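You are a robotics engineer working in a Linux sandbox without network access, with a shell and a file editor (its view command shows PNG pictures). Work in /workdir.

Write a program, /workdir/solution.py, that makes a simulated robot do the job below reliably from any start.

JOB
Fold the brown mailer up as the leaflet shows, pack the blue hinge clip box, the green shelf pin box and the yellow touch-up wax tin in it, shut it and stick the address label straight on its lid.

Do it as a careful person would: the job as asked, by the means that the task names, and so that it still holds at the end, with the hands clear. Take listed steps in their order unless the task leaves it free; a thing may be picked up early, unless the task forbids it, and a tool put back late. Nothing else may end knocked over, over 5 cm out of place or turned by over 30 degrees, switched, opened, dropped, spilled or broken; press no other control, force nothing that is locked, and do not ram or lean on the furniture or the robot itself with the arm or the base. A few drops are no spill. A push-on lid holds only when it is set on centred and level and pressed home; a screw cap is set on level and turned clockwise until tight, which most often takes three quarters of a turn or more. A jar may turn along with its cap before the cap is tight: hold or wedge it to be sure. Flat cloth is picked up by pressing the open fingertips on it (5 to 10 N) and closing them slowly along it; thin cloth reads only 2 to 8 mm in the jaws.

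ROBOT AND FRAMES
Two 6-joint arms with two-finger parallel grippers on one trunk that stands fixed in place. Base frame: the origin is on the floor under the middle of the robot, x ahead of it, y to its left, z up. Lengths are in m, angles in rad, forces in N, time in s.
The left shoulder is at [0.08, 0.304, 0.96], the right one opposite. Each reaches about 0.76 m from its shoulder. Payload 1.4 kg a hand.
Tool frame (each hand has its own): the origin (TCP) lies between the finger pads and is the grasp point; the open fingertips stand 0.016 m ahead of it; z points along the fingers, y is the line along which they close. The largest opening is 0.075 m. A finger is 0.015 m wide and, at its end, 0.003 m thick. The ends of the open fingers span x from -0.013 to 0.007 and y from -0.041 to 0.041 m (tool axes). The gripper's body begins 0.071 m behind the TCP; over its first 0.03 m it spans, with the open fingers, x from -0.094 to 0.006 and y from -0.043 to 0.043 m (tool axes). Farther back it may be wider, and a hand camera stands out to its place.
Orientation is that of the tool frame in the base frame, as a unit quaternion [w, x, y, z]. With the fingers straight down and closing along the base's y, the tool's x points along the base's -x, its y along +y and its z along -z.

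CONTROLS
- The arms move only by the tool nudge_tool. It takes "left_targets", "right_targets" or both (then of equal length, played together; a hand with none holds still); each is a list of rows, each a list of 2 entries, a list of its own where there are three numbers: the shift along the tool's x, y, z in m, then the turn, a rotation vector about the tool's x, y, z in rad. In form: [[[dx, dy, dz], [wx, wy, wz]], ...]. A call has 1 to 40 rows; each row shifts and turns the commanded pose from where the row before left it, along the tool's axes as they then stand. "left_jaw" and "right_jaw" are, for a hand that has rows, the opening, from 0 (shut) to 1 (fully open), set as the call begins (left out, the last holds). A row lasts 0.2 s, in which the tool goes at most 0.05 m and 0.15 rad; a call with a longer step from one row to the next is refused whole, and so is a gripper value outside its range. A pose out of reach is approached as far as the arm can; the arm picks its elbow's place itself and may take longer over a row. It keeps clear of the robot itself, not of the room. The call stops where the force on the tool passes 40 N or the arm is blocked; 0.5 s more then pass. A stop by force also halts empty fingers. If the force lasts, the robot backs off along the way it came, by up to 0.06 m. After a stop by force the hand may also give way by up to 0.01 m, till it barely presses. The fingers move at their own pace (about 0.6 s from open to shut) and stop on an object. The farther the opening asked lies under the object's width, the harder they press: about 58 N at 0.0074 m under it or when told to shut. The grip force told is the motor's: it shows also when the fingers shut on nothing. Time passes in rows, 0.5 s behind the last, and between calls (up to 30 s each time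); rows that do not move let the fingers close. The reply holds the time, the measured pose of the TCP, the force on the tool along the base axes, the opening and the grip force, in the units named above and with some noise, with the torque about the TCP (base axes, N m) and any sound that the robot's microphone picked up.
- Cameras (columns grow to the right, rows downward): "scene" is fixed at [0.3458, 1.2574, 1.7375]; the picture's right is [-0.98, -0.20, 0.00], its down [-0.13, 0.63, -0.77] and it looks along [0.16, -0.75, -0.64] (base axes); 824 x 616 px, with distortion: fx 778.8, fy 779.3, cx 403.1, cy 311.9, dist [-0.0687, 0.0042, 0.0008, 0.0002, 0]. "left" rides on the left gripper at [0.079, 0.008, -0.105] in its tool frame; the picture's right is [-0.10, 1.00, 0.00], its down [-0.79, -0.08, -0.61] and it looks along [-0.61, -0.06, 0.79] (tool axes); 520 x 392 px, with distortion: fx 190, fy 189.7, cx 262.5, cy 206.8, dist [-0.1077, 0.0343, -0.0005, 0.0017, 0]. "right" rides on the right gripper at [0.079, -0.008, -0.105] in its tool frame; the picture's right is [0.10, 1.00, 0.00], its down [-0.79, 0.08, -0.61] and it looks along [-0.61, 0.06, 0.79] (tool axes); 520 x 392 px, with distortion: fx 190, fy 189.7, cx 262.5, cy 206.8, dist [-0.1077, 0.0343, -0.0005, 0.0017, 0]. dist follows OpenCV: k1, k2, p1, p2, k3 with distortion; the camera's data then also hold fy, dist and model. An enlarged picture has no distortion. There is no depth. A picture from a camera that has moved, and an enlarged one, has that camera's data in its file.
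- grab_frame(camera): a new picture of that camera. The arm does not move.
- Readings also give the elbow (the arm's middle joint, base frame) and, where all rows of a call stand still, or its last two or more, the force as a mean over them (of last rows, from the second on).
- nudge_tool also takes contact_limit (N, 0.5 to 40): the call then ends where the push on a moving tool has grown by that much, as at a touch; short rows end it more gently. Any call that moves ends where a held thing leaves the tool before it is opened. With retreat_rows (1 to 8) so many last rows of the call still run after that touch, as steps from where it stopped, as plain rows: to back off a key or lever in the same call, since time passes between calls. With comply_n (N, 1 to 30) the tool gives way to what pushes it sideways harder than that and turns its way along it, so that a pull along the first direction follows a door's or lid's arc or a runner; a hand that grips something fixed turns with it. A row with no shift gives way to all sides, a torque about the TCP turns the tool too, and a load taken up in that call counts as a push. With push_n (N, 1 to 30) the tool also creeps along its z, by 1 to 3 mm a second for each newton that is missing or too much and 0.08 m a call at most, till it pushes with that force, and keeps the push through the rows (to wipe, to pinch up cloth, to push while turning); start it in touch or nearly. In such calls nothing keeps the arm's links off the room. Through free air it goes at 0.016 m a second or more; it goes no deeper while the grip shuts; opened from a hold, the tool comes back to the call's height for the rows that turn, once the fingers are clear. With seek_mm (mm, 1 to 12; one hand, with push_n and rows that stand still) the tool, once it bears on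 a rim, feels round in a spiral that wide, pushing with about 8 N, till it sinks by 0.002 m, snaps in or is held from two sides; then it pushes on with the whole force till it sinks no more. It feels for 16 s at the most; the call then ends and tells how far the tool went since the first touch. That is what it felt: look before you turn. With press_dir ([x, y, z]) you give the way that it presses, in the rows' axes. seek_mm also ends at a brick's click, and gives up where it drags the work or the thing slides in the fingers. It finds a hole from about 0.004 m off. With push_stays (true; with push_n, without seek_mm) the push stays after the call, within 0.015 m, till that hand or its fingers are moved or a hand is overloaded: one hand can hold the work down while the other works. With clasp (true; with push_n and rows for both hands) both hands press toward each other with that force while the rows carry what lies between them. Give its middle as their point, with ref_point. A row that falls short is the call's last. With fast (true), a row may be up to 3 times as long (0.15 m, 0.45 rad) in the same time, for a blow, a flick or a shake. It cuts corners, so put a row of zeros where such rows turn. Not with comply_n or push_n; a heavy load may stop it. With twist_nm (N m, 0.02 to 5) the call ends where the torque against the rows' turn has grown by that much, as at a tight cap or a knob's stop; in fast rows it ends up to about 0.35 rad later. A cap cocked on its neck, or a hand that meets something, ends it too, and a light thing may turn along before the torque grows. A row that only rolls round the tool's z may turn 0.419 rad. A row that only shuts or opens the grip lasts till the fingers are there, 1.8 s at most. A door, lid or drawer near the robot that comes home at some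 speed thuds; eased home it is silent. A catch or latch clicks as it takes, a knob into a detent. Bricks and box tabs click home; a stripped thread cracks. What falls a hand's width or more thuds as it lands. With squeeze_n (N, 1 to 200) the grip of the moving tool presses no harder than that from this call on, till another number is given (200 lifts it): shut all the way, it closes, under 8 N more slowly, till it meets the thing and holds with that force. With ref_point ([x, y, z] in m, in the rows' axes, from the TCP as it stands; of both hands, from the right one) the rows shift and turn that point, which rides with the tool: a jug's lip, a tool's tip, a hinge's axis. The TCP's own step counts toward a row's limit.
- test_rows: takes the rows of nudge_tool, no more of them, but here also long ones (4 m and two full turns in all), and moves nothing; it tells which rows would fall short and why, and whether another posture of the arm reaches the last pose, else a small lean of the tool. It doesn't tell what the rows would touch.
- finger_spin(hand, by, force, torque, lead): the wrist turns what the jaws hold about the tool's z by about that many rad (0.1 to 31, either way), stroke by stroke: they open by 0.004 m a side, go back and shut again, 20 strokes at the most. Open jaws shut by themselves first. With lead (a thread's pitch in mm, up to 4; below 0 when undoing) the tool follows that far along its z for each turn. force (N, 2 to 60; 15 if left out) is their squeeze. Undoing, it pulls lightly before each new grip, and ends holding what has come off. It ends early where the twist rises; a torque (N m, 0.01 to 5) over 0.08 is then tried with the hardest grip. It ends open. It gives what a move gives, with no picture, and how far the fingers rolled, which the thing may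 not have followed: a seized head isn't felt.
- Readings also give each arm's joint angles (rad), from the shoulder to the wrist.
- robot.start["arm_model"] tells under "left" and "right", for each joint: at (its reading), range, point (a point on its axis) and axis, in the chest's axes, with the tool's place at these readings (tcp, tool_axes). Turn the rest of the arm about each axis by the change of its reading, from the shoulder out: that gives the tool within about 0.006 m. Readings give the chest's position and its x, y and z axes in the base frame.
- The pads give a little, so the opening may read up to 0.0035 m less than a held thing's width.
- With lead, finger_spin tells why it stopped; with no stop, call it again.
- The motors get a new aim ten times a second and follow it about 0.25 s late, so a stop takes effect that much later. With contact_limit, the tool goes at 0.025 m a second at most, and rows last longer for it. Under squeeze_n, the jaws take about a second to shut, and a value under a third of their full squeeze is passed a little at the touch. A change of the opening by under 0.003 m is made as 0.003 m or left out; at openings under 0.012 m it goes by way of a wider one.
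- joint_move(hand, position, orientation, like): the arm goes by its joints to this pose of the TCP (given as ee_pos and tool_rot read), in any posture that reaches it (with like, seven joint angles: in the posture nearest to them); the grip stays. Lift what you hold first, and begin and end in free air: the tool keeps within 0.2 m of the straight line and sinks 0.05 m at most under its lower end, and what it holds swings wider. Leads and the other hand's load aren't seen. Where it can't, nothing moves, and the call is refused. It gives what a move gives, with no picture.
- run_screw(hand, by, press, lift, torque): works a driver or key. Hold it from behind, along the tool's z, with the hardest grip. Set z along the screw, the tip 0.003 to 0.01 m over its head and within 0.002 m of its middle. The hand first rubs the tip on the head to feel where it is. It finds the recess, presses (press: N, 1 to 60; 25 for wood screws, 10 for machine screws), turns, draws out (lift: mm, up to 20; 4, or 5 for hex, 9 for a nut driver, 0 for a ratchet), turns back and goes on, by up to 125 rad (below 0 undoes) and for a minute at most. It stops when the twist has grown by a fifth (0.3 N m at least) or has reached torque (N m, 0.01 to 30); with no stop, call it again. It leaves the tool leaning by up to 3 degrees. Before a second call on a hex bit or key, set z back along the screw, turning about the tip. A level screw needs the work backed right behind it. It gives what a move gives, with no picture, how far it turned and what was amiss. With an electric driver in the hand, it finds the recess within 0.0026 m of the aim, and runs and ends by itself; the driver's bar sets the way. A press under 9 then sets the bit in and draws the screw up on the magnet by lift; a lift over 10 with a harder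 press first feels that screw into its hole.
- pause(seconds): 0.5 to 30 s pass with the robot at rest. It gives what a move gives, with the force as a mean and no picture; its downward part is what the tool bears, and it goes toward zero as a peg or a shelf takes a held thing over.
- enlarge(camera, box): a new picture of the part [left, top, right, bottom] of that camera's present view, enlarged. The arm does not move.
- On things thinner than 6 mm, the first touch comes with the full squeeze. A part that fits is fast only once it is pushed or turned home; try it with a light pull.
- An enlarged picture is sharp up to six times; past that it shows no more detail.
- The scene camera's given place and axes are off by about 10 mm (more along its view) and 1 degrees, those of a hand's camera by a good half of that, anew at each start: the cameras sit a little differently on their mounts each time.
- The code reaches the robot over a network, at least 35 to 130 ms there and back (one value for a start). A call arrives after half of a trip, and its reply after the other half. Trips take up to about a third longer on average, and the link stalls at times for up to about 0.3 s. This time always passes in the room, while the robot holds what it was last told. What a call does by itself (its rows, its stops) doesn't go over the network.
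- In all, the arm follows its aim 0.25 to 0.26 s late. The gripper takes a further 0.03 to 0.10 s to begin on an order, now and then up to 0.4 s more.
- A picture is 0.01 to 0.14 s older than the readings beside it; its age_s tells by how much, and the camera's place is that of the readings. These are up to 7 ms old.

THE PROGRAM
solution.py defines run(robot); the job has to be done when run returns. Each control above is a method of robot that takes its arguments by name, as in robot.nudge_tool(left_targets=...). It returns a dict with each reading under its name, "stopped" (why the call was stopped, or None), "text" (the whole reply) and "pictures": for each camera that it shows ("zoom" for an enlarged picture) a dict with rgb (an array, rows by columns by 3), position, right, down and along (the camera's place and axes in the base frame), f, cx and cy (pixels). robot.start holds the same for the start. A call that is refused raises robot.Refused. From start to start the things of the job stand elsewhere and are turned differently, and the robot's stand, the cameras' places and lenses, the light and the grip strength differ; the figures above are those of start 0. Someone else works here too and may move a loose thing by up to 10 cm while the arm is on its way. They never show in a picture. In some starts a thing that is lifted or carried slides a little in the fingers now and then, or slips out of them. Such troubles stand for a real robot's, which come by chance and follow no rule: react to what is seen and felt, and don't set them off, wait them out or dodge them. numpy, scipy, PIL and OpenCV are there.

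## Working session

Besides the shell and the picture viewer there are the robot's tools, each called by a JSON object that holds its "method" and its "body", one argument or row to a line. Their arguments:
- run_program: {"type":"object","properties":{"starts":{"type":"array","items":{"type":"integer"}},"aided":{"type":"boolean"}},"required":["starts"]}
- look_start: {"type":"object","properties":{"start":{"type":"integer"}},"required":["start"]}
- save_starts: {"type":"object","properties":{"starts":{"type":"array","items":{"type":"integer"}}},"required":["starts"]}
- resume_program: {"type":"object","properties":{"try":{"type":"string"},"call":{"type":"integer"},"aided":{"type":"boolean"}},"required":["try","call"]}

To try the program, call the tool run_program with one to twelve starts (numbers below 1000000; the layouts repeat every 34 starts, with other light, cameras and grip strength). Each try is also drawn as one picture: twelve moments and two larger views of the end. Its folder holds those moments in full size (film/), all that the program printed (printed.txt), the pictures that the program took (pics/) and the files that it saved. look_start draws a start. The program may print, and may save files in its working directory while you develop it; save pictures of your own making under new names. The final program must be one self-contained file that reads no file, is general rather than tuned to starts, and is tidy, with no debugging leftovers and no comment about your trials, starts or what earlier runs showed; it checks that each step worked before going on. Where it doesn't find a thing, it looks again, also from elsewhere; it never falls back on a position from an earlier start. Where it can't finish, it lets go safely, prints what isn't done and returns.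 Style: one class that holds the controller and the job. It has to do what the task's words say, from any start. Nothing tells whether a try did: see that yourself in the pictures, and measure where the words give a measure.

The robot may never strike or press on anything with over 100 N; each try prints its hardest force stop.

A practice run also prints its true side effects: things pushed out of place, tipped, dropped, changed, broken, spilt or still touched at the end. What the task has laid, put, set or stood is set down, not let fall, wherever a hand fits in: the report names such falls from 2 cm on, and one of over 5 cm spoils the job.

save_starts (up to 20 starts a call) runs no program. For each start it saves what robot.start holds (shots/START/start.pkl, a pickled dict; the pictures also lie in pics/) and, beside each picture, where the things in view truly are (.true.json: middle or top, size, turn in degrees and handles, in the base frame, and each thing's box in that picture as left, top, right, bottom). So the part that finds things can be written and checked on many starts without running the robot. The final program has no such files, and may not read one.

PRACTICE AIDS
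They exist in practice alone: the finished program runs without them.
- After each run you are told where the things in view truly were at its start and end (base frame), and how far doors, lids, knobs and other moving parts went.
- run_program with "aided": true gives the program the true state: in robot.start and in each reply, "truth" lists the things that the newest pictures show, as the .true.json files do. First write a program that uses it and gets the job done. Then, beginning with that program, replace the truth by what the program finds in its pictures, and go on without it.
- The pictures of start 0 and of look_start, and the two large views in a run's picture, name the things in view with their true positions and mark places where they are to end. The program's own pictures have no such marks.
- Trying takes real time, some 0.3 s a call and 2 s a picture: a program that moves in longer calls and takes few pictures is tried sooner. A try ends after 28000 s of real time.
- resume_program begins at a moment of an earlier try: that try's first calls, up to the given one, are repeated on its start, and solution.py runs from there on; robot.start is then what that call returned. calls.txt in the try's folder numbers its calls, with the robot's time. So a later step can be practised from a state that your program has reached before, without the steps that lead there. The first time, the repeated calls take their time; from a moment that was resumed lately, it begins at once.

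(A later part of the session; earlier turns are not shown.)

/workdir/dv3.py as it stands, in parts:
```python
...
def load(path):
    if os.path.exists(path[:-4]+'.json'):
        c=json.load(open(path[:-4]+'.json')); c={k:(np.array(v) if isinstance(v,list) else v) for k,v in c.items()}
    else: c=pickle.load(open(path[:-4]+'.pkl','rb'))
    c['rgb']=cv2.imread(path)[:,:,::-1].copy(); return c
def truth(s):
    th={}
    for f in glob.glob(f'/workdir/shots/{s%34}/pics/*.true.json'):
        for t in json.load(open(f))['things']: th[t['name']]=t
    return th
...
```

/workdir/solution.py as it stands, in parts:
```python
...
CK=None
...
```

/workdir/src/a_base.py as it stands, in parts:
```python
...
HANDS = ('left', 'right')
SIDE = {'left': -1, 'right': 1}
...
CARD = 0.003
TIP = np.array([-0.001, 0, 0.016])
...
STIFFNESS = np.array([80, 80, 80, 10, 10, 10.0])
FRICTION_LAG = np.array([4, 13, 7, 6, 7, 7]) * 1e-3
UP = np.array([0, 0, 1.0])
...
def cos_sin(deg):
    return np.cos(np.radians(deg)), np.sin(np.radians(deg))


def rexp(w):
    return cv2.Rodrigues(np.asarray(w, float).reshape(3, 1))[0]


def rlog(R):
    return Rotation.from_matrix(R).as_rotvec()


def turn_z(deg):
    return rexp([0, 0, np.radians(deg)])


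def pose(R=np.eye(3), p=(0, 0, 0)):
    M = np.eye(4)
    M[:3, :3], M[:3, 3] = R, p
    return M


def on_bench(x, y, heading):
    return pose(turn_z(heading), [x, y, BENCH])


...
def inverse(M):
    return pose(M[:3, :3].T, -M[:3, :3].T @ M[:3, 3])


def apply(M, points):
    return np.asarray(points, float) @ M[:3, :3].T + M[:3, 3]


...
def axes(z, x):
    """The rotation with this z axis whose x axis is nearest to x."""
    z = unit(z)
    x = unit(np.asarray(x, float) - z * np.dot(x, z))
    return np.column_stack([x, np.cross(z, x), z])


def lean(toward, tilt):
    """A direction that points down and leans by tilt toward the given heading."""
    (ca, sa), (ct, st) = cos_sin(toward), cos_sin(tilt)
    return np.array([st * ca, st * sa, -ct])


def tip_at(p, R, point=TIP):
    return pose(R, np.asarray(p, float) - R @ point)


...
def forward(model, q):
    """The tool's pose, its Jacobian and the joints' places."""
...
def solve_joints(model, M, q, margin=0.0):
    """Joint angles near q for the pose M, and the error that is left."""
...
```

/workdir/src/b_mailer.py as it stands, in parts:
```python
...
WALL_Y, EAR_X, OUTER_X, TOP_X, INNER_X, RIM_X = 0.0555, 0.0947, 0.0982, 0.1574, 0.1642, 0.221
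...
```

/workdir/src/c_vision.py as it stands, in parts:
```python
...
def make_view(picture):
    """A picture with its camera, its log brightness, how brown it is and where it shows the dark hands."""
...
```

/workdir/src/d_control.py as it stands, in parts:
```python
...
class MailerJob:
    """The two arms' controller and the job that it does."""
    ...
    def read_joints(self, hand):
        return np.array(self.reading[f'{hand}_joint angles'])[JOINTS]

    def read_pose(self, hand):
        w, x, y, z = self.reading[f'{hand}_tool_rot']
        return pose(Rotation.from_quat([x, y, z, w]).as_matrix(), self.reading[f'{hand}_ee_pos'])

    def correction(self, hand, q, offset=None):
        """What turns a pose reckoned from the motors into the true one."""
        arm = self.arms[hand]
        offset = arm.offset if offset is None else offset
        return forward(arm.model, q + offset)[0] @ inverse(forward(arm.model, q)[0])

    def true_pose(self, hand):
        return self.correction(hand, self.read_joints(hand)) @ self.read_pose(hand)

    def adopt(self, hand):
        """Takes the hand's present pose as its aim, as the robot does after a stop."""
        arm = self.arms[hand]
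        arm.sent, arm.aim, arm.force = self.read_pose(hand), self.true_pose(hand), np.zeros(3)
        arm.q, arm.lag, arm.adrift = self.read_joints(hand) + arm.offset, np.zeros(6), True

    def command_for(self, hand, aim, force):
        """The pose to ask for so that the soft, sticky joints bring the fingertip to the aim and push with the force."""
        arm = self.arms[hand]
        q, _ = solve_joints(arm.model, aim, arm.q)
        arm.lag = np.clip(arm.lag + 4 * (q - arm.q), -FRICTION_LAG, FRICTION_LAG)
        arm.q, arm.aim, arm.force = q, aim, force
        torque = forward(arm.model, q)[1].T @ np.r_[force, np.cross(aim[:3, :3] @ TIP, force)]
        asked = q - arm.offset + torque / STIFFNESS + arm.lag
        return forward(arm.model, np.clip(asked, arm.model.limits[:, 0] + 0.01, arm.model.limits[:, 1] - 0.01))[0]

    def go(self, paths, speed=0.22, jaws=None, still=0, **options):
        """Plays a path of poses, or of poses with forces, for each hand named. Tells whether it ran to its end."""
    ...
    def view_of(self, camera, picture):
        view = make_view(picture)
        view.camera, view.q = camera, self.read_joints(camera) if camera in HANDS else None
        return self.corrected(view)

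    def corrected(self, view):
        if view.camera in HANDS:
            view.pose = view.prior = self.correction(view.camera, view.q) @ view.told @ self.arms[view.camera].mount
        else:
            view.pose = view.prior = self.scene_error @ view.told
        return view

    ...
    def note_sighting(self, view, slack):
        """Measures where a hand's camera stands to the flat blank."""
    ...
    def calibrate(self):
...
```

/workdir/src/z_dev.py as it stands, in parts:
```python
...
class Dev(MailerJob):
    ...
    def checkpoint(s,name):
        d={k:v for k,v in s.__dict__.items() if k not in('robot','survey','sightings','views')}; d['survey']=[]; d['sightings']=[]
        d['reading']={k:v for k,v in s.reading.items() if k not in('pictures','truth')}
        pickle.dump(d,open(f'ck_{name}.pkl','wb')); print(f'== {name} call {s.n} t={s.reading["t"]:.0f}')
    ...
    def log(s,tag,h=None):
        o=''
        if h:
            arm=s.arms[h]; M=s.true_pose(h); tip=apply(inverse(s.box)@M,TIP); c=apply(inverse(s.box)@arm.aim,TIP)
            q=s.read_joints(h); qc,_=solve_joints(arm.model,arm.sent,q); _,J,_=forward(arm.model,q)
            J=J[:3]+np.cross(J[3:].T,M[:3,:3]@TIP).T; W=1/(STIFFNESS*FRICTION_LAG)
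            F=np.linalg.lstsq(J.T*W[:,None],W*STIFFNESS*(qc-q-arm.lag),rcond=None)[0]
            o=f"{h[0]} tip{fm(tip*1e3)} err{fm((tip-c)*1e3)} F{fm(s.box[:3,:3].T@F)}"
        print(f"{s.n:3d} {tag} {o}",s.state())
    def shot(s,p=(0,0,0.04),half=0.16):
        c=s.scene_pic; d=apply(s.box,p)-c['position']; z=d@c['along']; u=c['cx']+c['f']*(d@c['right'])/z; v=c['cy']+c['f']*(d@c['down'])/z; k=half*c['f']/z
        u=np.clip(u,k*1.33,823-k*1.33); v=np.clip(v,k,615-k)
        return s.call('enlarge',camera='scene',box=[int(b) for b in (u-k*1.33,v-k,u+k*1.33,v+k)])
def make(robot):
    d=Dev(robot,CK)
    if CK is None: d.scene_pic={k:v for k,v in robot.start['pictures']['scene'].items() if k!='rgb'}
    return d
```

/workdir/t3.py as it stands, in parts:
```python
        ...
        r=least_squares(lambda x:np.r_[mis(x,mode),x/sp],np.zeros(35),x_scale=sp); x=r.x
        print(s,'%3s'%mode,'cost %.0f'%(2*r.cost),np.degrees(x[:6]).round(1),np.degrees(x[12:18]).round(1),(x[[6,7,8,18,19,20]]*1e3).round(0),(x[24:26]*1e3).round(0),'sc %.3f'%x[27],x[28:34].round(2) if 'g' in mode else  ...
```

{"method": "run_program", "body": {
  "starts": [24,32,28]
}}

```text
start 24: the program ran to its end; ended at 129 s after 127 calls; force stops 0; side effects: none; picture: runs/026_start24/film.png
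truly, at the start (base frame, m): brown mailer middle [0.443, 0.005, 0.741], turned -82.0 degrees; blue hinge clip box middle [0.383, 0.284, 0.749], turned -169.0 degrees; brown mailer inside top [0.447, 0.006, 0.743], turned -82.0 degrees; green shelf pin box middle [0.466, 0.402, 0.748], turned -51.0 degrees; yellow touch-up wax tin middle [0.595, 0.241, 0.748], turned -149.0 degrees; address label middle [0.505, -0.356, 0.815], turned -82.0 degrees; brown mailer right front ear middle [0.377, -0.125, 0.741], turned to -0.0 degrees (shut 90.0, open 0.0); brown mailer front wall middle [0.359, -0.007, 0.741], turned to 0.0 degrees (shut 90.0, open 0.0); brown mailer right outer wall middle [0.461, -0.122, 0.741], turned to -0.0 degrees (shut 90.0, open 0.0); brown mailer right wall top middle [0.465, -0.154, 0.741], turned to 0.0 degrees (shut 90.0, open 0.0); brown mailer left inner wall middle [0.416, 0.196, 0.741], turned to 0.0 degrees (shut 90.0, open 0.0); brown mailer right inner wall middle [0.47, -0.186, 0.741], turned to 0.0 degrees (shut 90.0, open 0.0); brown mailer left wall top middle [0.42, 0.164, 0.741], turned to 0.0 degrees (shut 90.0, open 0.0); brown mailer left front ear middle [0.343, 0.111, 0.741], turned to -0.0 degrees (shut 90.0, open 0.0); brown mailer left outer wall middle [0.425, 0.132, 0.741], turned to -0.0 degrees (shut 90.0, open 0.0); brown mailer right back ear middle [0.542, -0.101, 0.741], turned to 0.0 degrees (shut 90.0, open 0.0)
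truly, at the end (base frame, m): brown mailer middle [0.445, 0.005, 0.742], turned -82.0 degrees; blue hinge clip box middle [0.383, 0.284, 0.749], turned -169.0 degrees; brown mailer inside top [0.449, 0.005, 0.743], turned -82.0 degrees; yellow touch-up wax tin middle [0.595, 0.241, 0.748], turned -149.0 degrees; address label middle [0.505, -0.356, 0.815], turned -82.0 degrees; brown mailer left inner wall middle [0.418, 0.196, 0.742], turned to -0.0 degrees (shut 90.0, open 0.0); brown mailer left wall top middle [0.422, 0.164, 0.742], turned to -0.0 degrees (shut 90.0, open 0.0); label feeder middle [0.547, -0.35, 0.777], turned -82.0 degrees; brown mailer right inner wall middle [0.472, -0.186, 0.742], turned to -0.0 degrees (shut 90.0, open 0.0); brown mailer left outer wall middle [0.427, 0.132, 0.742], turned to 0.0 degrees (shut 90.0, open 0.0); brown mailer right front ear middle [0.379, -0.125, 0.742], turned to 0.0 degrees (shut 90.0, open 0.0); brown mailer right wall top middle [0.468, -0.154, 0.742], turned to -0.0 degrees (shut 90.0, open 0.0); brown mailer left front ear middle [0.345, 0.111, 0.742], turned to 0.0 degrees (shut 90.0, open 0.0); brown mailer right outer wall middle [0.463, -0.122, 0.742], turned to 0.0 degrees (shut 90.0, open 0.0); brown mailer left back ear middle [0.511, 0.135, 0.742], turned to 0.0 degrees (shut 90.0, open 0.0); brown mailer right back ear middle [0.544, -0.102, 0.742], turned to 0.0 degrees (shut 90.0, open 0.0)
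truly, parts that move: brown mailer right front ear turns from 90 (shut) to 0 (open) degrees: -0 at the start, -0 to -0 on the way, 0 at the end; brown mailer front wall turns from 90 (shut) to 0 (open) degrees: 0 at the start, 0 to 0 on the way, 0 at the end; brown mailer right outer wall turns from 90 (shut) to 0 (open) degrees: -0 at the start, -0 to -0 on the way, 0 at the end; brown mailer right wall top turns from 90 (shut) to 0 (open) degrees: 0 at the start, 0 to 0 on the way, -0 at the end; brown mailer left inner wall turns from 90 (shut) to 0 (open) degrees: 0 at the start, 0 to 0 on the way, -0 at the end; brown mailer right inner wall turns from 90 (shut) to 0 (open) degrees: 0 at the start, 0 to 0 on the way, -0 at the end; brown mailer left wall top turns from 90 (shut) to 0 (open) degrees: 0 at the start, 0 to 0 on the way, -0 at the end; brown mailer left front ear turns from 90 (shut) to 0 (open) degrees: -0 at the start, -0 to -0 on the way, 0 at the end
== cal call 23 t=30

start 32: the program ran to its end; ended at 125 s after 127 calls; force stops 0; side effects: none; picture: runs/026_start32/film.png
truly, at the start (base frame, m): brown mailer middle [0.418, -0.009, 0.741], turned -96.0 degrees; blue hinge clip box middle [0.505, 0.387, 0.749], turned 174.0 degrees; brown mailer inside top [0.422, -0.01, 0.743], turned -96.0 degrees; green shelf pin box middle [0.487, 0.286, 0.748], turned 15.0 degrees; yellow touch-up wax tin middle [0.572, 0.26, 0.748], turned -102.0 degrees; address label middle [0.525, -0.321, 0.815], turned -111.0 degrees; brown mailer left front ear middle [0.347, 0.118, 0.741], turned to -0.0 degrees (shut 90.0, open 0.0); brown mailer left inner wall middle [0.438, 0.183, 0.741], turned to 0.0 degrees (shut 90.0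, open 0.0); brown mailer left wall top middle [0.434, 0.151, 0.741], turned to 0.0 degrees (shut 90.0, open 0.0); brown mailer right inner wall middle [0.399, -0.202, 0.741], turned to 0.0 degrees (shut 90.0, open 0.0); brown mailer left outer wall middle [0.431, 0.118, 0.741], turned to -0.0 degrees (shut 90.0, open 0.0); label feeder middle [0.565, -0.336, 0.777], turned -111.0 degrees; brown mailer right wall top middle [0.403, -0.17, 0.741], turned to 0.0 degrees (shut 90.0, open 0.0); brown mailer right front ear middle [0.323, -0.12, 0.741], turned to -0.0 degrees (shut 90.0, open 0.0); brown mailer front wall middle [0.334, -0.001, 0.741], turned to 0.0 degrees (shut 90.0, open 0.0); brown mailer left back ear middle [0.513, 0.101, 0.741], turned to 0.0 degrees (shut 90.0, open 0.0)
truly, at the end (base frame, m): brown mailer middle [0.42, -0.01, 0.742], turned -96.0 degrees; blue hinge clip box middle [0.505, 0.387, 0.749], turned 174.0 degrees; brown mailer inside top [0.424, -0.01, 0.743], turned -96.0 degrees; green shelf pin box middle [0.487, 0.286, 0.748], turned 15.0 degrees; yellow touch-up wax tin middle [0.572, 0.26, 0.748], turned -102.0 degrees; address label middle [0.525, -0.321, 0.815], turned -111.0 degrees; brown mailer right inner wall middle [0.401, -0.202, 0.742], turned to -0.0 degrees (shut 90.0, open 0.0); brown mailer right wall top middle [0.404, -0.17, 0.742], turned to -0.0 degrees (shut 90.0, open 0.0); brown mailer left inner wall middle [0.44, 0.183, 0.742], turned to -0.0 degrees (shut 90.0, open 0.0); brown mailer right outer wall middle [0.407, -0.137, 0.742], turned to 0.0 degrees (shut 90.0, open 0.0); brown mailer left wall top middle [0.436, 0.15, 0.742], turned to -0.0 degrees (shut 90.0, open 0.0); brown mailer right front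 ear middle [0.325, -0.12, 0.742], turned to 0.0 degrees (shut 90.0, open 0.0); label feeder middle [0.565, -0.336, 0.777], turned -111.0 degrees; brown mailer left front ear middle [0.349, 0.118, 0.742], turned to 0.0 degrees (shut 90.0, open 0.0); brown mailer left outer wall middle [0.433, 0.118, 0.742], turned to 0.0 degrees (shut 90.0, open 0.0); brown mailer right back ear middle [0.492, -0.137, 0.742], turned to 0.0 degrees (shut 90.0, open 0.0)
truly, parts that move: brown mailer left front ear turns from 90 (shut) to 0 (open) degrees: -0 at the start, -0 to -0 on the way, 0 at the end; brown mailer left inner wall turns from 90 (shut) to 0 (open) degrees: 0 at the start, 0 to 0 on the way, -0 at the end; brown mailer left wall top turns from 90 (shut) to 0 (open) degrees: 0 at the start, 0 to 0 on the way, -0 at the end; brown mailer right inner wall turns from 90 (shut) to 0 (open) degrees: 0 at the start, 0 to 0 on the way, -0 at the end; brown mailer left outer wall turns from 90 (shut) to 0 (open) degrees: -0 at the start, -0 to -0 on the way, 0 at the end; brown mailer right wall top turns from 90 (shut) to 0 (open) degrees: 0 at the start, 0 to 0 on the way, -0 at the end; brown mailer right front ear turns from 90 (shut) to 0 (open) degrees: -0 at the start, -0 to -0 on the way, 0 at the end; brown mailer front wall turns from 90 (shut) to 0 (open) degrees: 0 at the start, 0 to 0 on the way, 0 at the end
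== cal call 23 t=31

start 28: the program ran to its end; ended at 128 s after 127 calls; force stops 0; side effects: none; picture: runs/026_start28/film.png
truly, at the start (base frame, m): brown mailer middle [0.401, -0.054, 0.741], turned -101.0 degrees; blue hinge clip box middle [0.355, 0.276, 0.749], turned 5.0 degrees; brown mailer inside top [0.405, -0.055, 0.743], turned -101.0 degrees; green shelf pin box middle [0.547, 0.373, 0.748], turned -63.0 degrees; yellow touch-up wax tin middle [0.52, 0.214, 0.748], turned 33.0 degrees; address label middle [0.403, -0.402, 0.815], turned -64.0 degrees; brown mailer front wall middle [0.318, -0.038, 0.741], turned to 0.0 degrees (shut 90.0, open 0.0); brown mailer right front ear middle [0.296, -0.155, 0.741], turned to -0.0 degrees (shut 90.0, open 0.0); brown mailer right outer wall middle [0.377, -0.18, 0.741], turned to -0.0 degrees (shut 90.0, open 0.0); brown mailer right wall top middle [0.37, -0.212, 0.741], turned to 0.0 degrees (shut 90.0, open 0.0); brown mailer left front ear middle [0.342, 0.079, 0.741], turned to -0.0 degrees (shut 90.0, open 0.0); brown mailer back wall middle [0.485, -0.071, 0.741], turned to -0.0 degrees (shut 90.0, open 0.0); brown mailer right inner wall middle [0.364, -0.244, 0.741], turned to 0.0 degrees (shut 90.0, open 0.0); brown mailer right back ear middle [0.46, -0.187, 0.741], turned to 0.0 degrees (shut 90.0, open 0.0); brown mailer left outer wall middle [0.426, 0.071, 0.741], turned to -0.0 degrees (shut 90.0, open 0.0); brown mailer left wall top middle [0.432, 0.104, 0.741], turned to 0.0 degrees (shut 90.0, open 0.0)
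truly, at the end (base frame, m): brown mailer middle [0.402, -0.054, 0.742], turned -101.0 degrees; blue hinge clip box middle [0.355, 0.276, 0.749], turned 5.0 degrees; brown mailer inside top [0.406, -0.055, 0.743], turned -101.0 degrees; green shelf pin box middle [0.547, 0.373, 0.748], turned -63.0 degrees; yellow touch-up wax tin middle [0.52, 0.214, 0.748], turned 33.0 degrees; address label middle [0.403, -0.402, 0.815], turned -64.0 degrees; label feeder middle [0.442, -0.384, 0.777], turned -64.0 degrees; brown mailer right inner wall middle [0.365, -0.244, 0.742], turned to -0.0 degrees (shut 90.0, open 0.0); brown mailer right wall top middle [0.371, -0.212, 0.742], turned to -0.0 degrees (shut 90.0, open 0.0); brown mailer right outer wall middle [0.377, -0.18, 0.742], turned to 0.0 degrees (shut 90.0, open 0.0); brown mailer right front ear middle [0.297, -0.155, 0.742], turned to 0.0 degrees (shut 90.0, open 0.0); brown mailer right back ear middle [0.461, -0.188, 0.742], turned to 0.0 degrees (shut 90.0, open 0.0); brown mailer left inner wall middle [0.439, 0.135, 0.742], turned to -0.0 degrees (shut 90.0, open 0.0); brown mailer left wall top middle [0.433, 0.103, 0.742], turned to -0.0 degrees (shut 90.0, open 0.0); brown mailer left front ear middle [0.343, 0.079, 0.742], turned to 0.0 degrees (shut 90.0, open 0.0); brown mailer right lid wing middle [0.547, -0.194, 0.742], turned to 0.0 degrees (shut 90.0, open 0.0)
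truly, parts that move: brown mailer front wall turns from 90 (shut) to 0 (open) degrees: 0 at the start, 0 to 0 on the way, 0 at the end; brown mailer right front ear turns from 90 (shut) to 0 (open) degrees: -0 at the start, -0 to -0 on the way, 0 at the end; brown mailer right outer wall turns from 90 (shut) to 0 (open) degrees: -0 at the start, -0 to -0 on the way, 0 at the end; brown mailer right wall top turns from 90 (shut) to 0 (open) degrees: 0 at the start, 0 to 0 on the way, -0 at the end; brown mailer left front ear turns from 90 (shut) to 0 (open) degrees: -0 at the start, -0 to -0 on the way, 0 at the end; brown mailer back wall turns from 90 (shut) to 0 (open) degrees: -0 at the start, -0 to -0 on the way, 0 at the end; brown mailer right inner wall turns from 90 (shut) to 0 (open) degrees: 0 at the start, 0 to 0 on the way, -0 at the end; brown mailer right back ear turns from 90 (shut) to 0 (open) degrees: 0 at the start, 0 to 0 on the way, 0 at the end
== cal call 23 t=31
```

```bash
cd /workdir && cat > t4.py <<'E'
exec(''.join(open(f).read() for f in sorted(__import__('glob').glob('/workdir/src/[a-x]_*.py'))))
from dv3 import load,truth,pickle,glob
np.set_printoptions(precision=4,suppress=True,linewidth=200)
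D={}
for run,s in (('025',30),('025',0),('025',23),('026',24),('026',32),('026',28)):
    st=pickle.load(open(f'shots/{s}/start.pkl','rb')); j=MailerJob(SimpleNamespace(start=st)); m=truth(s)['brown mailer']; TB=on_bench(*m['centre'][:2],m['yaw']); j.box=TB
    rec={r['n']:r for r in pickle.load(open(f'runs/{run}_start{s}/rec.pkl','rb'))} if run=='026' else {}
    for f in sorted(glob.glob(f'runs/{run}_start{s}/p*.png')):
        p=load(f); v=make_view(p); v.camera=p['cam']; v.q=p['q']; v.prior=v.pose=TB@inverse(p['box'])@p['prior']; k=len(j.sightings); j.note_sighting(v,(0.015,0.06) if p['n']<24 else (0.005,0.03))
        if len(j.sightings)>k: j.sightings[-1].n=p['n']; j.sightings[-1].rec=rec.get(p['n'],{}).get(p['cam'])
    D[s]=(TB,{h:j.arms[h].model for h in HANDS},j.sightings,rec); print(s,len(j.sightings))
pickle.dump(D,open('v/cal2.pkl','wb'))
E
python3 t4.py; cat > t5.py <<'E'
exec(''.join(open(f).read() for f in sorted(__import__('glob').glob('/workdir/src/[a-x]_*.py'))))
import pickle
np.set_printoptions(precision=1,suppress=True,linewidth=200)
D=pickle.load(open('v/cal2.pkl','rb'))
for s in (24,32):
    TB,K,S,rec=D[s]
    for h in HANDS[:1] if s==24 else HANDS[1:]:
        print(s,h,'free air: q_read-q_des | lag (mrad)')
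        last=None
        for n,r in rec.items():
            a=r[h]
            if r['control']!='nudge_tool' or (last is not None and np.allclose(last,a['sent'])): continue
            last=a['sent']
            if np.abs(a['F']).max()==0:
                qc=solve_joints(K[h],a['sent'],a['q'])[0]; print(n,(a['q']-a['qd'])*1e3,a['lag']*1e3,((a['read']@[*TIP,1])-(forward(K[h],a['qd'])[0]@[*TIP,1]))[:3]*1e3)
        print('loaded: tip read rel, cam-derived tip rel, joint flex(mrad), torque')
        for q in S:
            if q.hand!=h or q.n<24: continue
            a=q.rec; C=inverse(a['read'])@q.told; Tt=q.pose@inverse(C); qt=solve_joints(K[h],Tt@inverse(a['read'])@forward(K[h],q.q)[0],q.q)[0]; qc=solve_joints(K[h],a['sent'],q.q)[0]
            if np.abs(a['F']).max()==0: d0=qt-q.q; continue
            if a['F'][2]==-3: r0=apply(a['read'],TIP); t0=apply(Tt,TIP)
            print(a['F'],(apply(a['read'],TIP)-r0)*1e3,(apply(Tt,TIP)-t0)*1e3,(qt-q.q-d0)*1e3,(qc-q.q)*STIFFNESS)
E
python3 t5.py
```

```text
30 14
0 14
23 14
24 59
32 59
28 58
24 left free air: q_read-q_des | lag (mrad)
3 [  3.   -3.1  15.6 -12.   -1.2   1.4] [-4. 13. -7. -6.  7. -7.] [-1.2 -1.2 -2.9]
6 [ 0.7  4.2  0.4 -1.8 -2.2  1.5] [  4.  -13.    7.   -6.    0.5  -7. ] [-0.7 -0.7 -1.6]
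9 [ 2.4  6.3  1.  -3.8  1.2  5.1] [-4. 13.  7. -6. -7.  7.] [-0.9 -1.1 -2.5]
12 [ 0.2 -0.5 -0.4  1.3  4.1 -2.2] [-4. 13.  7. -6. -7.  7.] [ 0.3 -0.2 -0.1]
15 [ -0.3  -2.2   8.  -10.7  -3.9  -2.8] [ 4. 13. -7.  6.  7.  7.] [ 0.1 -0.5 -1.1]
18 [  2.5   4.3 -10.5   9.7   2.8   1.1] [ -4. -13.   7.  -6.  -7.  -7.] [ 0.3 -0.9  0.4]
21 [-7.4 -6.  13.4 -3.  -2.4 -3.9] [-4. 13. -7.  6.  7. -7.] [-2.6  2.2 -1. ]
24 [ 2.7 -0.8 -7.5  6.2 -1.3  0.6] [ 4. 13.  7. -6. -7.  7.] [ 0.3 -2.1  2.4]
40 [  0.7  11.7 -18.2   8.3  -1.3   0.6] [  4. -13.  -7.   6.  -7.   7.] [ 1.4 -1.6 -0.5]
41 [-0.9  1.8 -4.8  9.8  4.7  1.8] [-4.  13.   7.  -6.  -7.  -6.9] [ 0.2  0.6 -0.1]
57 [ -0.9  -3.    4.   -5.2 -13.3  -4.2] [ -4.  -13.   -7.    6.   -7.   -6.6] [-1.  -1.2  1.7]
58 [-0.2 -5.9  0.7  4.6 -0.7  5.5] [ 4. 13.  7. -6.  7.  7.] [-0.4 -0.2  1.7]
74 [  6.8   3.  -16.    6.4  15.3   6.5] [  4.  -13.   -7.    6.    7.    6.8] [ 2.7 -2.6  3.3]
75 [ 6.2 -1.8 -7.6  8.7 -2.1  5.9] [-4. 13. -7.  6. -7. -7.] [-0.6 -3.   2.3]
loaded: tip read rel, cam-derived tip rel, joint flex(mrad), torque
[ 0.  0. -3.] [0. 0. 0.] [0. 0. 0.] [-1.1 -0.8 -1.4  2.9 -1.6 -0.7] [ 0.1  1.8  1.4 -0.3  0.   0.1]
[  0.   0. -12.] [-0.1  0.8 -1.9] [ 0.1 -0.3 -0. ] [-0.7 -5.6 -0.9  3.6 -5.1 -0.7] [ 0.1  5.2  2.4 -0.4  0.3  0. ]
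[  0.   0. -22.] [-0.5  1.6 -3.6] [-0.  -0.1 -0. ] [-0.4 -9.6 -1.2  5.3 -6.4 -0.4] [ 0.1  8.7  4.2 -0.6  0.7 -0. ]
[  0.   4. -22.] [-1.8  4.9 -5.1] [ 0.2 -0.2 -0.1] [  3.8 -10.5  -6.9   2.7  -8.    1.4] [-0.9  9.3  4.2 -0.   1.3 -0.2]
[  0.  -4. -22.] [-1.2 -0.9 -3.2] [-0.2 -0.2  0.2] [ -4.2 -10.1   0.1   7.5  -3.1  -3.3] [ 1.1  8.5  2.8 -1.1  0.1  0.1]
[  4.   0. -22.] [ 1.5  3.  -3.6] [-0.1 -0.2  0.1] [  3.6  -9.7  -0.6   7.6 -10.2  -0.5] [-0.6  8.1  2.7 -1.4  1.  -0. ]
[ -4.   0. -22.] [-4.4  0.7 -4.5] [-0.1 -0.3  0. ] [ -5.2 -11.3  -4.    0.5  -2.6  -1.4] [ 0.8  9.2  5.4  0.2  0.3 -0. ]
[ 0.  0. -3.] [0. 0. 0.] [0. 0. 0.] [ 0.2 -2.8 -0.9  2.7 -0.3  2.3] [-0.1  2.5  0.8 -0.2  0.2 -0.1]
[  0.   0. -12.] [-0.6  0.8 -3.1] [-0.2  0.2 -0.1] [-1.6 -8.   0.3  2.8 -8.7  3.8] [-0.2  5.7  3.1 -0.1  1.1 -0.3]
[  0.   0. -22.] [-1.2  2.  -5.8] [-0.3  0.  -0.3] [ -0.5 -13.3   1.6   0.4 -12.3   5.7] [-0.1  9.5  5.2  0.   2.2 -0.5]
[  0.   4. -22.] [-3.2  4.2 -7.4] [-0.4  0.2 -0.2] [  1.7 -14.3  -3.1  -2.5 -13.9   7.2] [-1.5  9.8  5.2  0.4  2.7 -0.7]
[  0.  -4. -22.] [-2.8 -0.9 -5.1] [-0.2  0.1 -0.3] [ -7.8 -13.    2.6   0.9 -11.4   4.3] [ 1.1  9.3  4.  -0.1  1.9 -0.4]
[  4.   0. -22.] [ 0.2  2.6 -5.2] [ 0.   0.1 -0.2] [  0.3 -12.1   1.9   2.9 -15.7   6.1] [-0.7  8.8  2.9 -0.6  2.6 -0.5]
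[ -4.   0. -22.] [-7.4  0.5 -7.3] [-0.3  0.2 -0.5] [ -8.1 -14.5  -3.4  -8.3 -10.    4.9] [ 0.6 10.3  5.3  0.9  2.1 -0.5]
[ 0.  0. -3.] [0. 0. 0.] [0. 0. 0.] [-0.8 -3.2  0.   1.7  1.8 -1. ] [ 0.2  3.5  1.2 -0.1 -0.   0. ]
[  0.   0. -12.] [-1.8 -0.1 -3.3] [ 0.  -0.2 -0.1] [ 0.3 -8.8 -1.5  2.5 10.2 -1. ] [ 0.2  7.   3.6  0.7 -0.3  0. ]
[  0.   0. -22.] [-6.8  2.  -8.8] [ 0.7  1.  -0.3] [ -2.7 -14.5  -8.4  -3.7  16.8  -2.9] [ 0.1 10.8  5.8  1.6 -0.6  0. ]
[  0.   4. -22.] [-6.9  4.6 -9.7] [ 0.1 -0.1  0.2] [  2.1 -17.4  -7.7  -8.1  11.8  -1.3] [-1.5 11.2  6.7  2.1 -0.1 -0.2]
[  0.  -4. -22.] [-6.  -3.  -6.1] [-0.1 -0.2 -0.1] [ -6.7 -13.4  -2.1  -0.8  17.2  -4.7] [ 1.  10.6  4.9  1.1 -1.3  0.2]
[  4.   0. -22.] [-2.1  1.5 -5.3] [0.1 0.4 0. ] [  2.7 -13.7  -0.9   2.   12.7  -1.8] [-0.9 10.5  4.6  1.  -0.4  0. ]
[ -4.   0. -22.] [ -9.6   0.9 -11.5] [-0.4  0.  -0.7] [ -3.9 -19.   -7.7  -6.3  20.6  -2.4] [ 0.5 10.8  7.6  2.3 -1.   0. ]
32 right free air: q_read-q_des | lag (mrad)
3 [ 2.   3.7  0.3  3.3 -1.2 -0.5] [ 4. 13. -7.  6.  7.  7.] [-1.4  0.2 -1.8]
6 [ 1.4  0.1 -2.4 -0.5 -2.2 -0. ] [  4.  -13.    7.   -6.    1.1  -7. ] [0.3 0.9 0.5]
9 [ 0.2  2.6  0.6 -1.6  1.6  4.2] [-4. 13.  7. -6. -7.  7.] [-0.1 -0.1 -0.6]
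12 [ 0.1  3.9 -5.7  4.2 -0.9 -1.8] [-4. 13.  7. -6. -7.  7.] [ 0.3 -0.2  0.2]
15 [-0.6  5.1  1.3 -2.1 -3.   0.2] [ 4. 13. -7.  6.  7.  7.] [-0.4  0.1 -1.6]
18 [ 2.8  5.8 -6.2 10.1  2.3 -4.8] [ -4. -13.   7.  -6.  -7.  -7.] [-1.4  0.4 -1.6]
21 [2.3 4.3 3.6 1.  4.  2.2] [-4. 13. -7.  6.  7. -7.] [-1.   0.2 -2.3]
76 [ 6.3 -1.   2.  -1.8 -0.7  3.6] [ 4. 13.  7. -6. -7.  7.] [-1.4  1.6 -0.2]
92 [ 2.3  4.1 -2.3 -0.6 -5.7  1.6] [  4. -13.  -7.   6.  -7.   7.] [-0.5  1.8 -0.5]
93 [ 0.4 -0.8  1.1 -4.3  6.4  0.6] [-4.  13.   7.  -6.  -7.  -6.9] [ 1.2 -0.8 -0.4]
109 [ -6.6   7.4  -4.7  -0.5 -19.6  -8.4] [ -4.  -13.   -7.    6.   -7.   -6.6] [ 1.3 -0.6  0.3]
110 [ 1.3 -2.2  3.2  7.5 -0.4  4.6] [ 4. 13.  7. -6.  7.  7.] [-2.5 -0.9 -0.5]
126 [ 5.3 -1.4  1.9 -7.8 11.6  0.6] [  4.  -13.   -7.    6.    7.    6.8] [0.9 0.6 0.8]
127 [ 0.6  4.3  5.8 -4.9 -0.8  3.7] [-4. 13. -7.  6. -7. -7.] [-0.6  0.6 -2.6]
loaded: tip read rel, cam-derived tip rel, joint flex(mrad), torque
[ 0.  0. -3.] [0. 0. 0.] [0. 0. 0.] [ 0.1 -0.8 -0.   2.7 -0.4  0.3] [-0.   2.5  0.6 -0.2 -0.   0. ]
[  0.   0. -12.] [-0.1 -0.3 -0.8] [ 0.1 -0.2  0.4] [-1.1 -3.6 -0.1  4.2 -2.8 -0.6] [-0.2  5.4  2.4 -0.6  0.1  0.1]
[  0.   0. -22.] [ 0.3 -1.1 -1.9] [0.1 0.  0.2] [ 1.4 -5.3 -1.3  6.1 -3.7 -1.1] [ 0.1  8.9  3.9 -1.1  0.2  0.1]
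[  0.   4. -22.] [-1.   2.  -1.8] [0.2 0.1 0. ] [-3.9 -5.2 -0.4  7.7  2.8 -3.3] [ 1.   8.2  3.7 -1.7 -0.3  0.2]
[  0.  -4. -22.] [-0.9 -4.1 -3. ] [0.2 0.1 0. ] [ 3.9 -5.1 -7.8  4.8 -7.3  1. ] [-0.9  9.2  5.  -0.6  0.7 -0.1]
[  4.   0. -22.] [ 2.  -1.7 -2.1] [ 0.3 -0.2  0.1] [ 2.8 -5.6 -0.2  8.3 -7.  -2.8] [-0.6  8.   3.2 -2.   0.6  0.1]
[ -4.   0. -22.] [-4.2 -0.9 -2.8] [-0.   0.   0.2] [-3.5 -5.1 -8.7  4.3  1.2 -0.4] [ 0.7  9.4  5.2 -0.4 -0.2  0.1]
[ 0.  0. -3.] [0. 0. 0.] [0. 0. 0.] [-1.9 -0.6 -0.1 -1.  -3.   0.3] [-0.2  2.9  0.4 -0.1  0.3 -0.1]
[  0.   0. -12.] [-0.4 -1.3 -2. ] [-0.  -0.   0.1] [ -2.5  -3.7   0.5  -3.  -11.5   3.1] [-0.   5.9  2.5 -0.   1.3 -0.3]
[  0.   0. -22.] [-1.2 -2.3 -3.8] [-0.5  0.2  0. ] [ -1.7  -6.6   0.7  -5.  -16.3   5.1] [-0.   9.8  4.7  0.1  2.3 -0.5]
[  0.   4. -22.] [-1.9  0.1 -3.4] [-0.1  0.2 -0.3] [ -7.1  -5.8   1.1  -3.8 -14.2   3.4] [ 1.2  9.3  4.2 -0.2  1.9 -0.4]
[  0.  -4. -22.] [-2.  -4.4 -4.8] [-0.3 -0.2 -0. ] [  0.3  -6.2  -3.4  -6.4 -18.9   5.2] [-1.1  9.7  5.1  0.4  2.9 -0.6]
[  4.   0. -22.] [ 0.5 -3.  -3.7] [-0.5  0.1  0. ] [  0.4  -6.4   1.8  -1.8 -18.2   4.1] [-0.7  8.8  3.5 -0.7  2.7 -0.5]
[ -4.   0. -22.] [-6.4 -2.  -5. ] [-0.2  0.1 -0.3] [ -6.8  -5.4  -7.6 -11.4 -14.6   4.8] [ 0.8 10.3  6.   0.8  2.1 -0.5]
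[ 0.  0. -3.] [0. 0. 0.] [0. 0. 0.] [-0.3 -1.8  1.2 -3.5  1.7 -1.4] [ 0.1  3.9  0.9 -0.1 -0.1  0. ]
[  0.   0. -12.] [-1.6  0.2 -2.1] [ 0.1  0.3 -0.4] [-0.1 -4.3  0.3 -5.7  7.1 -0.2] [-0.1  7.5  3.2  0.7 -0.4  0. ]
[  0.   4. -22.] [-5.4  0.3 -6.5] [-0.1  0.1 -0.5] [ -3.3 -13.5   1.5 -11.6  12.6  -1. ] [ 1.2 10.5  5.   1.  -1.3  0.2]
[  4.   0. -22.] [-1.8 -2.3 -4. ] [-0.2  0.4 -0.3] [ 5.  -8.4 -0.  -7.   8.4  1. ] [-0.9 10.6  4.6  0.9 -0.4  0.1]
```

```bash
cd /workdir && cat > t6.py <<'E'
exec(''.join(open(f).read() for f in sorted(__import__('glob').glob('/workdir/src/[a-x]_*.py'))))
import pickle
np.set_printoptions(precision=1,suppress=True,linewidth=200)
D=pickle.load(open('v/cal2.pkl','rb'))
def grav(K,q,m=(1.0,0.6,1.0)):
    F,J,P=forward(K,q); A=J[3:].T; t=np.zeros(6)
    for mass,com,upto in ((m[0],apply(F,[-0.035,0,-0.115]),6),(m[1],P[3],3),(m[2],P[2],2)):
        t[:upto]+=mass*9.81*np.cross(A,com-P)[:upto,2]
    return t
for s,(TB,K,S,rec) in D.items():
    for q in S:
        k=K[q.hand]; F,J,P=forward(k,q.q); q.g=grav(k,q.q); q.J=J; q.F=F; q.load=np.zeros(6); q.fi=inverse(F)@q.told
        if q.rec is not None and np.abs(q.rec['F']).max()>0:
            qc=solve_joints(k,q.rec['sent'],q.q)[0]; Jt=J[:3]+np.cross(J[3:].T,F[:3,:3]@TIP).T; W=1/(STIFFNESS*FRICTION_LAG)
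            f=np.linalg.lstsq(Jt.T*W[:,None],W*STIFFNESS*(qc-q.q-q.rec['lag']*0.5),rcond=None)[0]; q.load=Jt.T@f
        if q.rec is not None: print(q.g) if q.n<24 and s==24 and q.hand=='left' else 0
def mis(s,x,c,b,mode):
    TB,K,S,_=D[s]; out=[]; box=pose(rexp(UP*x[26])@TB[:3,:3],TB[:3,3]+[*x[24:26],0]); tips=[]
    for q in S:
        i=HANDS.index(q.hand); p=x[12*i:12*i+12]; t=q.g+q.load
        off=p[:6]-c*(t if 'g' in mode else q.load)-b*np.tanh(t/np.array([.3,.3,.3,.05,.05,.05]))
        cam=q.box@inverse(box)@forward(K[q.hand],q.q+off)[0]@q.fi@pose(rexp(p[9:]),p[6:9])
        out.append(q.weight@np.r_[cam[:3,3]-q.pose[:3,3],rlog(cam[:3,:3]@q.pose[:3,:3].T)]*(1 if q.n<24 else 0.6)); tips.append(apply(cam,[0,0,.145])-apply(q.pose,[0,0,.145]))
    return np.ravel(out),np.array(tips)
sp=np.r_[np.tile([0.02, 0.02, 0.02, 0.04, 0.04, 0.04, 0.006, 0.006, 0.008, 0.012, 0.012, 0.012], 2),.003,.003,.01,[0.01]*12]
for s in (24,32,28):
  for mode in ('','g','gb'):
    f=lambda x:mis(s,x,x[27:33],x[33:39]*('b' in mode),mode)
    r=least_squares(lambda x:np.r_[f(x)[0],x/sp],np.zeros(39),x_scale=sp,loss='soft_l1',f_scale=2,max_nfev=8); x=r.x
    print(s,'%3s'%mode,'cost %.0f'%(2*r.cost),'tip',np.sqrt((f(x)[1]**2).mean(0))*1e3,np.degrees(x[:6]),np.degrees(x[12:18]),x[24:26]*1e3,'c',x[27:33]*1e3,'b',x[33:]*1e3)
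E
python3 t6.py
```

```text
[ 0.  -6.9 -4.1 -0.1 -0.   0. ]
[ 0.  -6.4 -3.8  0.   0.1 -0. ]
[ 0.  -7.  -3.9 -0.2 -0.2  0. ]
[ 0.  -7.8 -3.8 -0.2 -0.3  0.1]
[ 0.  -7.2 -4.  -0.1 -0.   0. ]
[ 0.  -7.2 -4.6 -0.7 -0.   0. ]
[ 0.  -6.7 -4.2 -0.2  0.  -0. ]
24     cost 293 tip [1.3 1.2 1. ] [-0.5 -0.7  1.5  2.5  0.  -1.3] [-0.1 -0.5  1.5  1.8 -1.3 -1.6] [-14.2   3.5] c [ 3.6  0.5  1.6  4.5  5.1 10. ] b [0. 0. 0. 0. 0. 0.]
24   g cost 470 tip [1.5 1.9 1.7] [-0.8 -0.3 -0.4  2.9  0.1 -1.7] [-0.7 -0.1 -0.1  2.1 -0.8 -1.9] [-4.1  0.3] c [3.1 0.9 0.3 5.7 5.5 1.3] b [0. 0. 0. 0. 0. 0.]
24  gb cost 450 tip [1.4 1.9 1.6] [-0.8 -0.3 -0.4  2.9  0.1 -1.7] [-0.7 -0.1 -0.1  2.1 -0.9 -1.9] [-4.1  0.3] c [1.8 0.7 0.2 4.3 4.6 0.8] b [1.9 1.8 0.3 1.  0.9 3.2]
32     cost 266 tip [1.  1.  1.3] [-0.1 -1.   1.9 -2.2 -0.9  3.7] [-0.3 -0.8  1.4 -1.   0.6  2.2] [ 0.9 -3.6] c [ 3.  -0.   2.2  7.   5.5  5.9] b [0. 0. 0. 0. 0. 0.]
32   g cost 256 tip [1.1 1.  1.3] [-0.1 -1.1  1.4 -2.  -0.8  3.6] [-0.3 -0.9  0.9 -0.8  0.7  2.2] [ 1.7 -3.6] c [3.1 0.5 0.8 9.9 5.3 6. ] b [0. 0. 0. 0. 0. 0.]
32  gb cost 244 tip [1.1 1.  1.2] [-0.1 -1.1  1.4 -1.9 -0.8  3.7] [-0.3 -0.9  1.  -0.8  0.7  2.3] [ 1.4 -3.7] c [ 2.2  0.2  0.8  8.8  4.6 -3.2] b [1.2 1.8 0.  0.2 0.7 3.5]
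28     cost 186 tip [1.1 0.9 0.9] [ 0.7 -0.5  1.  -1.2  1.5  0.8] [-0.3 -0.6  1.  -0.3 -0.8 -1.4] [-0.5 -0.5] c [3.3 0.1 2.3 5.7 5.7 8. ] b [0. 0. 0. 0. 0. 0.]
28   g cost 162 tip [1.  0.9 0.9] [ 0.7 -0.8  0.6 -1.2  1.6  0.8] [-0.3 -0.8  0.6 -0.2 -0.8 -1.4] [-0.2 -0.4] c [3.3 0.5 1.2 8.8 6.  8.2] b [0. 0. 0. 0. 0. 0.]
28  gb cost 146 tip [1.  0.8 0.8] [ 0.7 -0.8  0.6 -1.1  1.5  0.9] [-0.3 -0.9  0.6 -0.2 -0.8 -1.3] [-0.7 -0.1] c [ 4.1  0.1  1.7  8.   4.4 -0.1] b [-0.6  2.3 -1.4 -0.2  1.7  2.9]
```

```bash
cd /workdir && python3 - <<'E'
s=open('src/a_base.py').read()
s=s.replace("FRICTION_LAG =","FLEX = np.array([3.3, 0.4, 1.8, 6, 5.5, 6]) * 1e-3\nFRICTION_LAG =")
open('src/a_base.py','w').write(s)
s=open('src/d_control.py').read()
s=s.replace('''    def true_pose(self, hand):
        return self.correction(hand, self.read_joints(hand)) @ self.read_pose(hand)
''','''    def torques(self, hand):
        """The joints' outside load, from how far they stand off their command."""
        arm, q = self.arms[hand], self.read_joints(hand)
        return STIFFNESS * (solve_joints(arm.model, arm.sent, q)[0] - q - arm.lag)

    def true_pose(self, hand):
        offset = self.arms[hand].offset - FLEX * self.torques(hand)
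        return self.correction(hand, self.read_joints(hand), offset) @ self.read_pose(hand)

    def felt(self, hand):
        """The force with which the fingertip pushes."""
        M, J, _ = forward(self.arms[hand].model, self.read_joints(hand))
        J = J[:3] + np.cross(J[3:].T, M[:3, :3] @ TIP).T
        trust = 1 / (STIFFNESS * FRICTION_LAG)
        return np.linalg.lstsq(J.T * trust[:, None], trust * self.torques(hand), rcond=None)[0]
''')
s=s.replace('''        arm.sent, arm.aim, arm.force = self.read_pose(hand), self.true_pose(hand), np.zeros(3)
        arm.q, arm.lag, arm.adrift = self.read_joints(hand) + arm.offset, np.zeros(6), True
''','''        arm.sent, arm.lag, arm.force, arm.adrift = self.read_pose(hand), np.zeros(6), np.zeros(3), True
        arm.aim, arm.q = self.true_pose(hand), self.read_joints(hand) + arm.offset
''')
s=s.replace("torque / STIFFNESS + arm.lag","torque * (1 / STIFFNESS + FLEX) + arm.lag")
s=s.replace('''        view.camera, view.q = camera, self.read_joints(camera) if camera in HANDS else None
''','''        view.camera = camera
        if camera in HANDS:
            view.q, view.sag = self.read_joints(camera), FLEX * self.torques(camera) * self.arms[camera].force.any()
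''').replace('''            view.pose = view.prior = self.correction(view.camera, view.q) @ view.told @ self.arms[view.camera].mount
''','''            arm = self.arms[view.camera]
            view.pose = view.prior = self.correction(view.camera, view.q, arm.offset - view.sag) @ view.told @ arm.mount
''').replace('''    def correction(self, hand, q, offset=None):
        """What turns a pose reckoned from the motors into the true one."""
        arm = self.arms[hand]
        offset = arm.offset if offset is None else offset
        return forward(arm.model, q + offset)[0] @ inverse(forward(arm.model, q)[0])
''','''    def correction(self, hand, q, offset):
        """What turns a pose reckoned from the motors into the true one."""
        model = self.arms[hand].model
        return forward(model, q + offset)[0] @ inverse(forward(model, q)[0])
''').replace("[0.02, 0.02, 0.02, 0.04,","[0.01, 0.015, 0.02, 0.04,")
open('src/d_control.py','w').write(s)
s=open('src/z_dev.py').read()
s=s.replace("q=v.q,","q=getattr(v,'q',None),")
a=s.index("            q=s.read_joints(h); qc"); b=s.index("            o=f\"{h[0]} tip")
s=s[:a]+"            F=s.felt(h)\n"+s[b:]
open('src/z_dev.py','w').write(s)
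E
cat > src/e_fold.py <<'E'
    # ------------------------------------------------------------ folding

    def spot(self, hand, out, y, z, toward=0, tilt=0, roll=0, force=(0, 0, 0)):
        """A fingertip's pose and force in the box frame, X counted toward the hand's own side.

        The fingers lean by tilt, inward at toward 0 and to the back at 90. Roll swings the camera outward.
        """
        flip = np.array([SIDE[hand], 1, 1])
        R = axes(lean(180 - toward, tilt) * flip, turn_z(roll) @ [0, -1, 0] * flip)
        return self.box @ tip_at(flip * [out, y, z], R), self.box[:3, :3] @ (flip * force)

    def tip(self, hand):
        return apply(inverse(self.box) @ self.true_pose(hand), TIP) * [SIDE[hand], 1, 1]

    def pressing(self, hand, out, y, toward, tilt, roll=0, force=22):
        """The last of the way down to the card and the press that holds it on the bench."""
        z = CARD + 0.004 * cos_sin(tilt)[1]
        return [self.spot(hand, out, y, z + 0.012, toward, tilt, roll), self.spot(hand, out, y, z, toward, tilt, roll),
                self.spot(hand, out, y, z, toward, tilt, roll, (0, 0, -force))]

    def raised(self, hand, height):
        """The hand's aim without its push, and the same that much higher."""
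        aim = self.arms[hand].aim
        return [aim, pose(p=UP * height) @ aim]

    def lift_rim(self, hand, crease, rim, y, angle=55, push=5):
        """Presses the fingertip against the rim of a flap that lies flat, and carries the flap up by friction."""
        self.go({hand: [self.spot(hand, rim + 0.012, y, 0, force=(0, 0, -3))]}, speed=0.05)
        z = min(self.tip(hand)[2], 0.001)
        self.go({hand: [self.spot(hand, rim + 0.002, y, z, force=f) for f in ((-3, 0, -3), (-push, 0, -2))]}, speed=0.03)
        self.log('rim', hand)
        radius = self.tip(hand)[0] - crease

        def arc(a, r=radius, n=1):
            c, s = cos_sin(a)
            return self.spot(hand, crease + r * c, y, z + r * s, 180, a / 2,
                             force=(-n * (push * c + 0.7 * s), 0, n * (0.7 * c - push * s)))
        self.go({hand: [arc(a) for a in range(5, angle + 1, 5)]}, speed=0.06)
        self.log('lifted', hand)
        return [arc(angle, radius + 0.015, 0)]

E
cat > e2.py <<'E'
def run(robot):
    d=make(robot)
    if CK is None: d.calibrate(); d.checkpoint('cal')
    h,o='left','right'; S=d.spot; Y=0.08
    d.go({h:[S(h,0.159,Y,0.06)],o:[S(o,0.03,Y,0.06,10,40)]},jaws={h:0,o:0})
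    d.go({h:[S(h,0.159,Y,0.012)],o:d.pressing(o,0.03,Y,10,40)},speed=0.1)
    off=d.lift_rim(h,EAR_X,0.147,Y)
    d.go({h:off+[S(h,0.17,Y,0.04,0,20),S(h,0.168,0.09,0.012,0,48)],o:d.raised(o,0.03)+[S(o,-0.025,0.035,0.03,60,45)]})
    d.go({h:[S(h,0.163,0.09,0.004,0,48)],o:d.pressing(o,-0.025,0.035,60,45)},speed=0.1); d.log('ready',h); d.checkpoint('under')
    d.go({h:[S(h,0.106,0.09,0.004,0,48)]},speed=0.06); d.log('wedged',h); d.shot()
    def A(a,out,r=0.04):
        c,s=cos_sin(a); return S(h,out,WALL_Y+r*c,0.002+r*s,0,48)
    for a,out in ((15,0.104),(25,0.1),(35,0.094),(45,0.088),(55,0.082),(70,0.078)):
        d.go({h:[A(a,out)]},speed=0.06); d.log(f'a{a}',h)
        if a in(35,70): d.shot()
E
./mk e2.py
```

```text
(no output)
```

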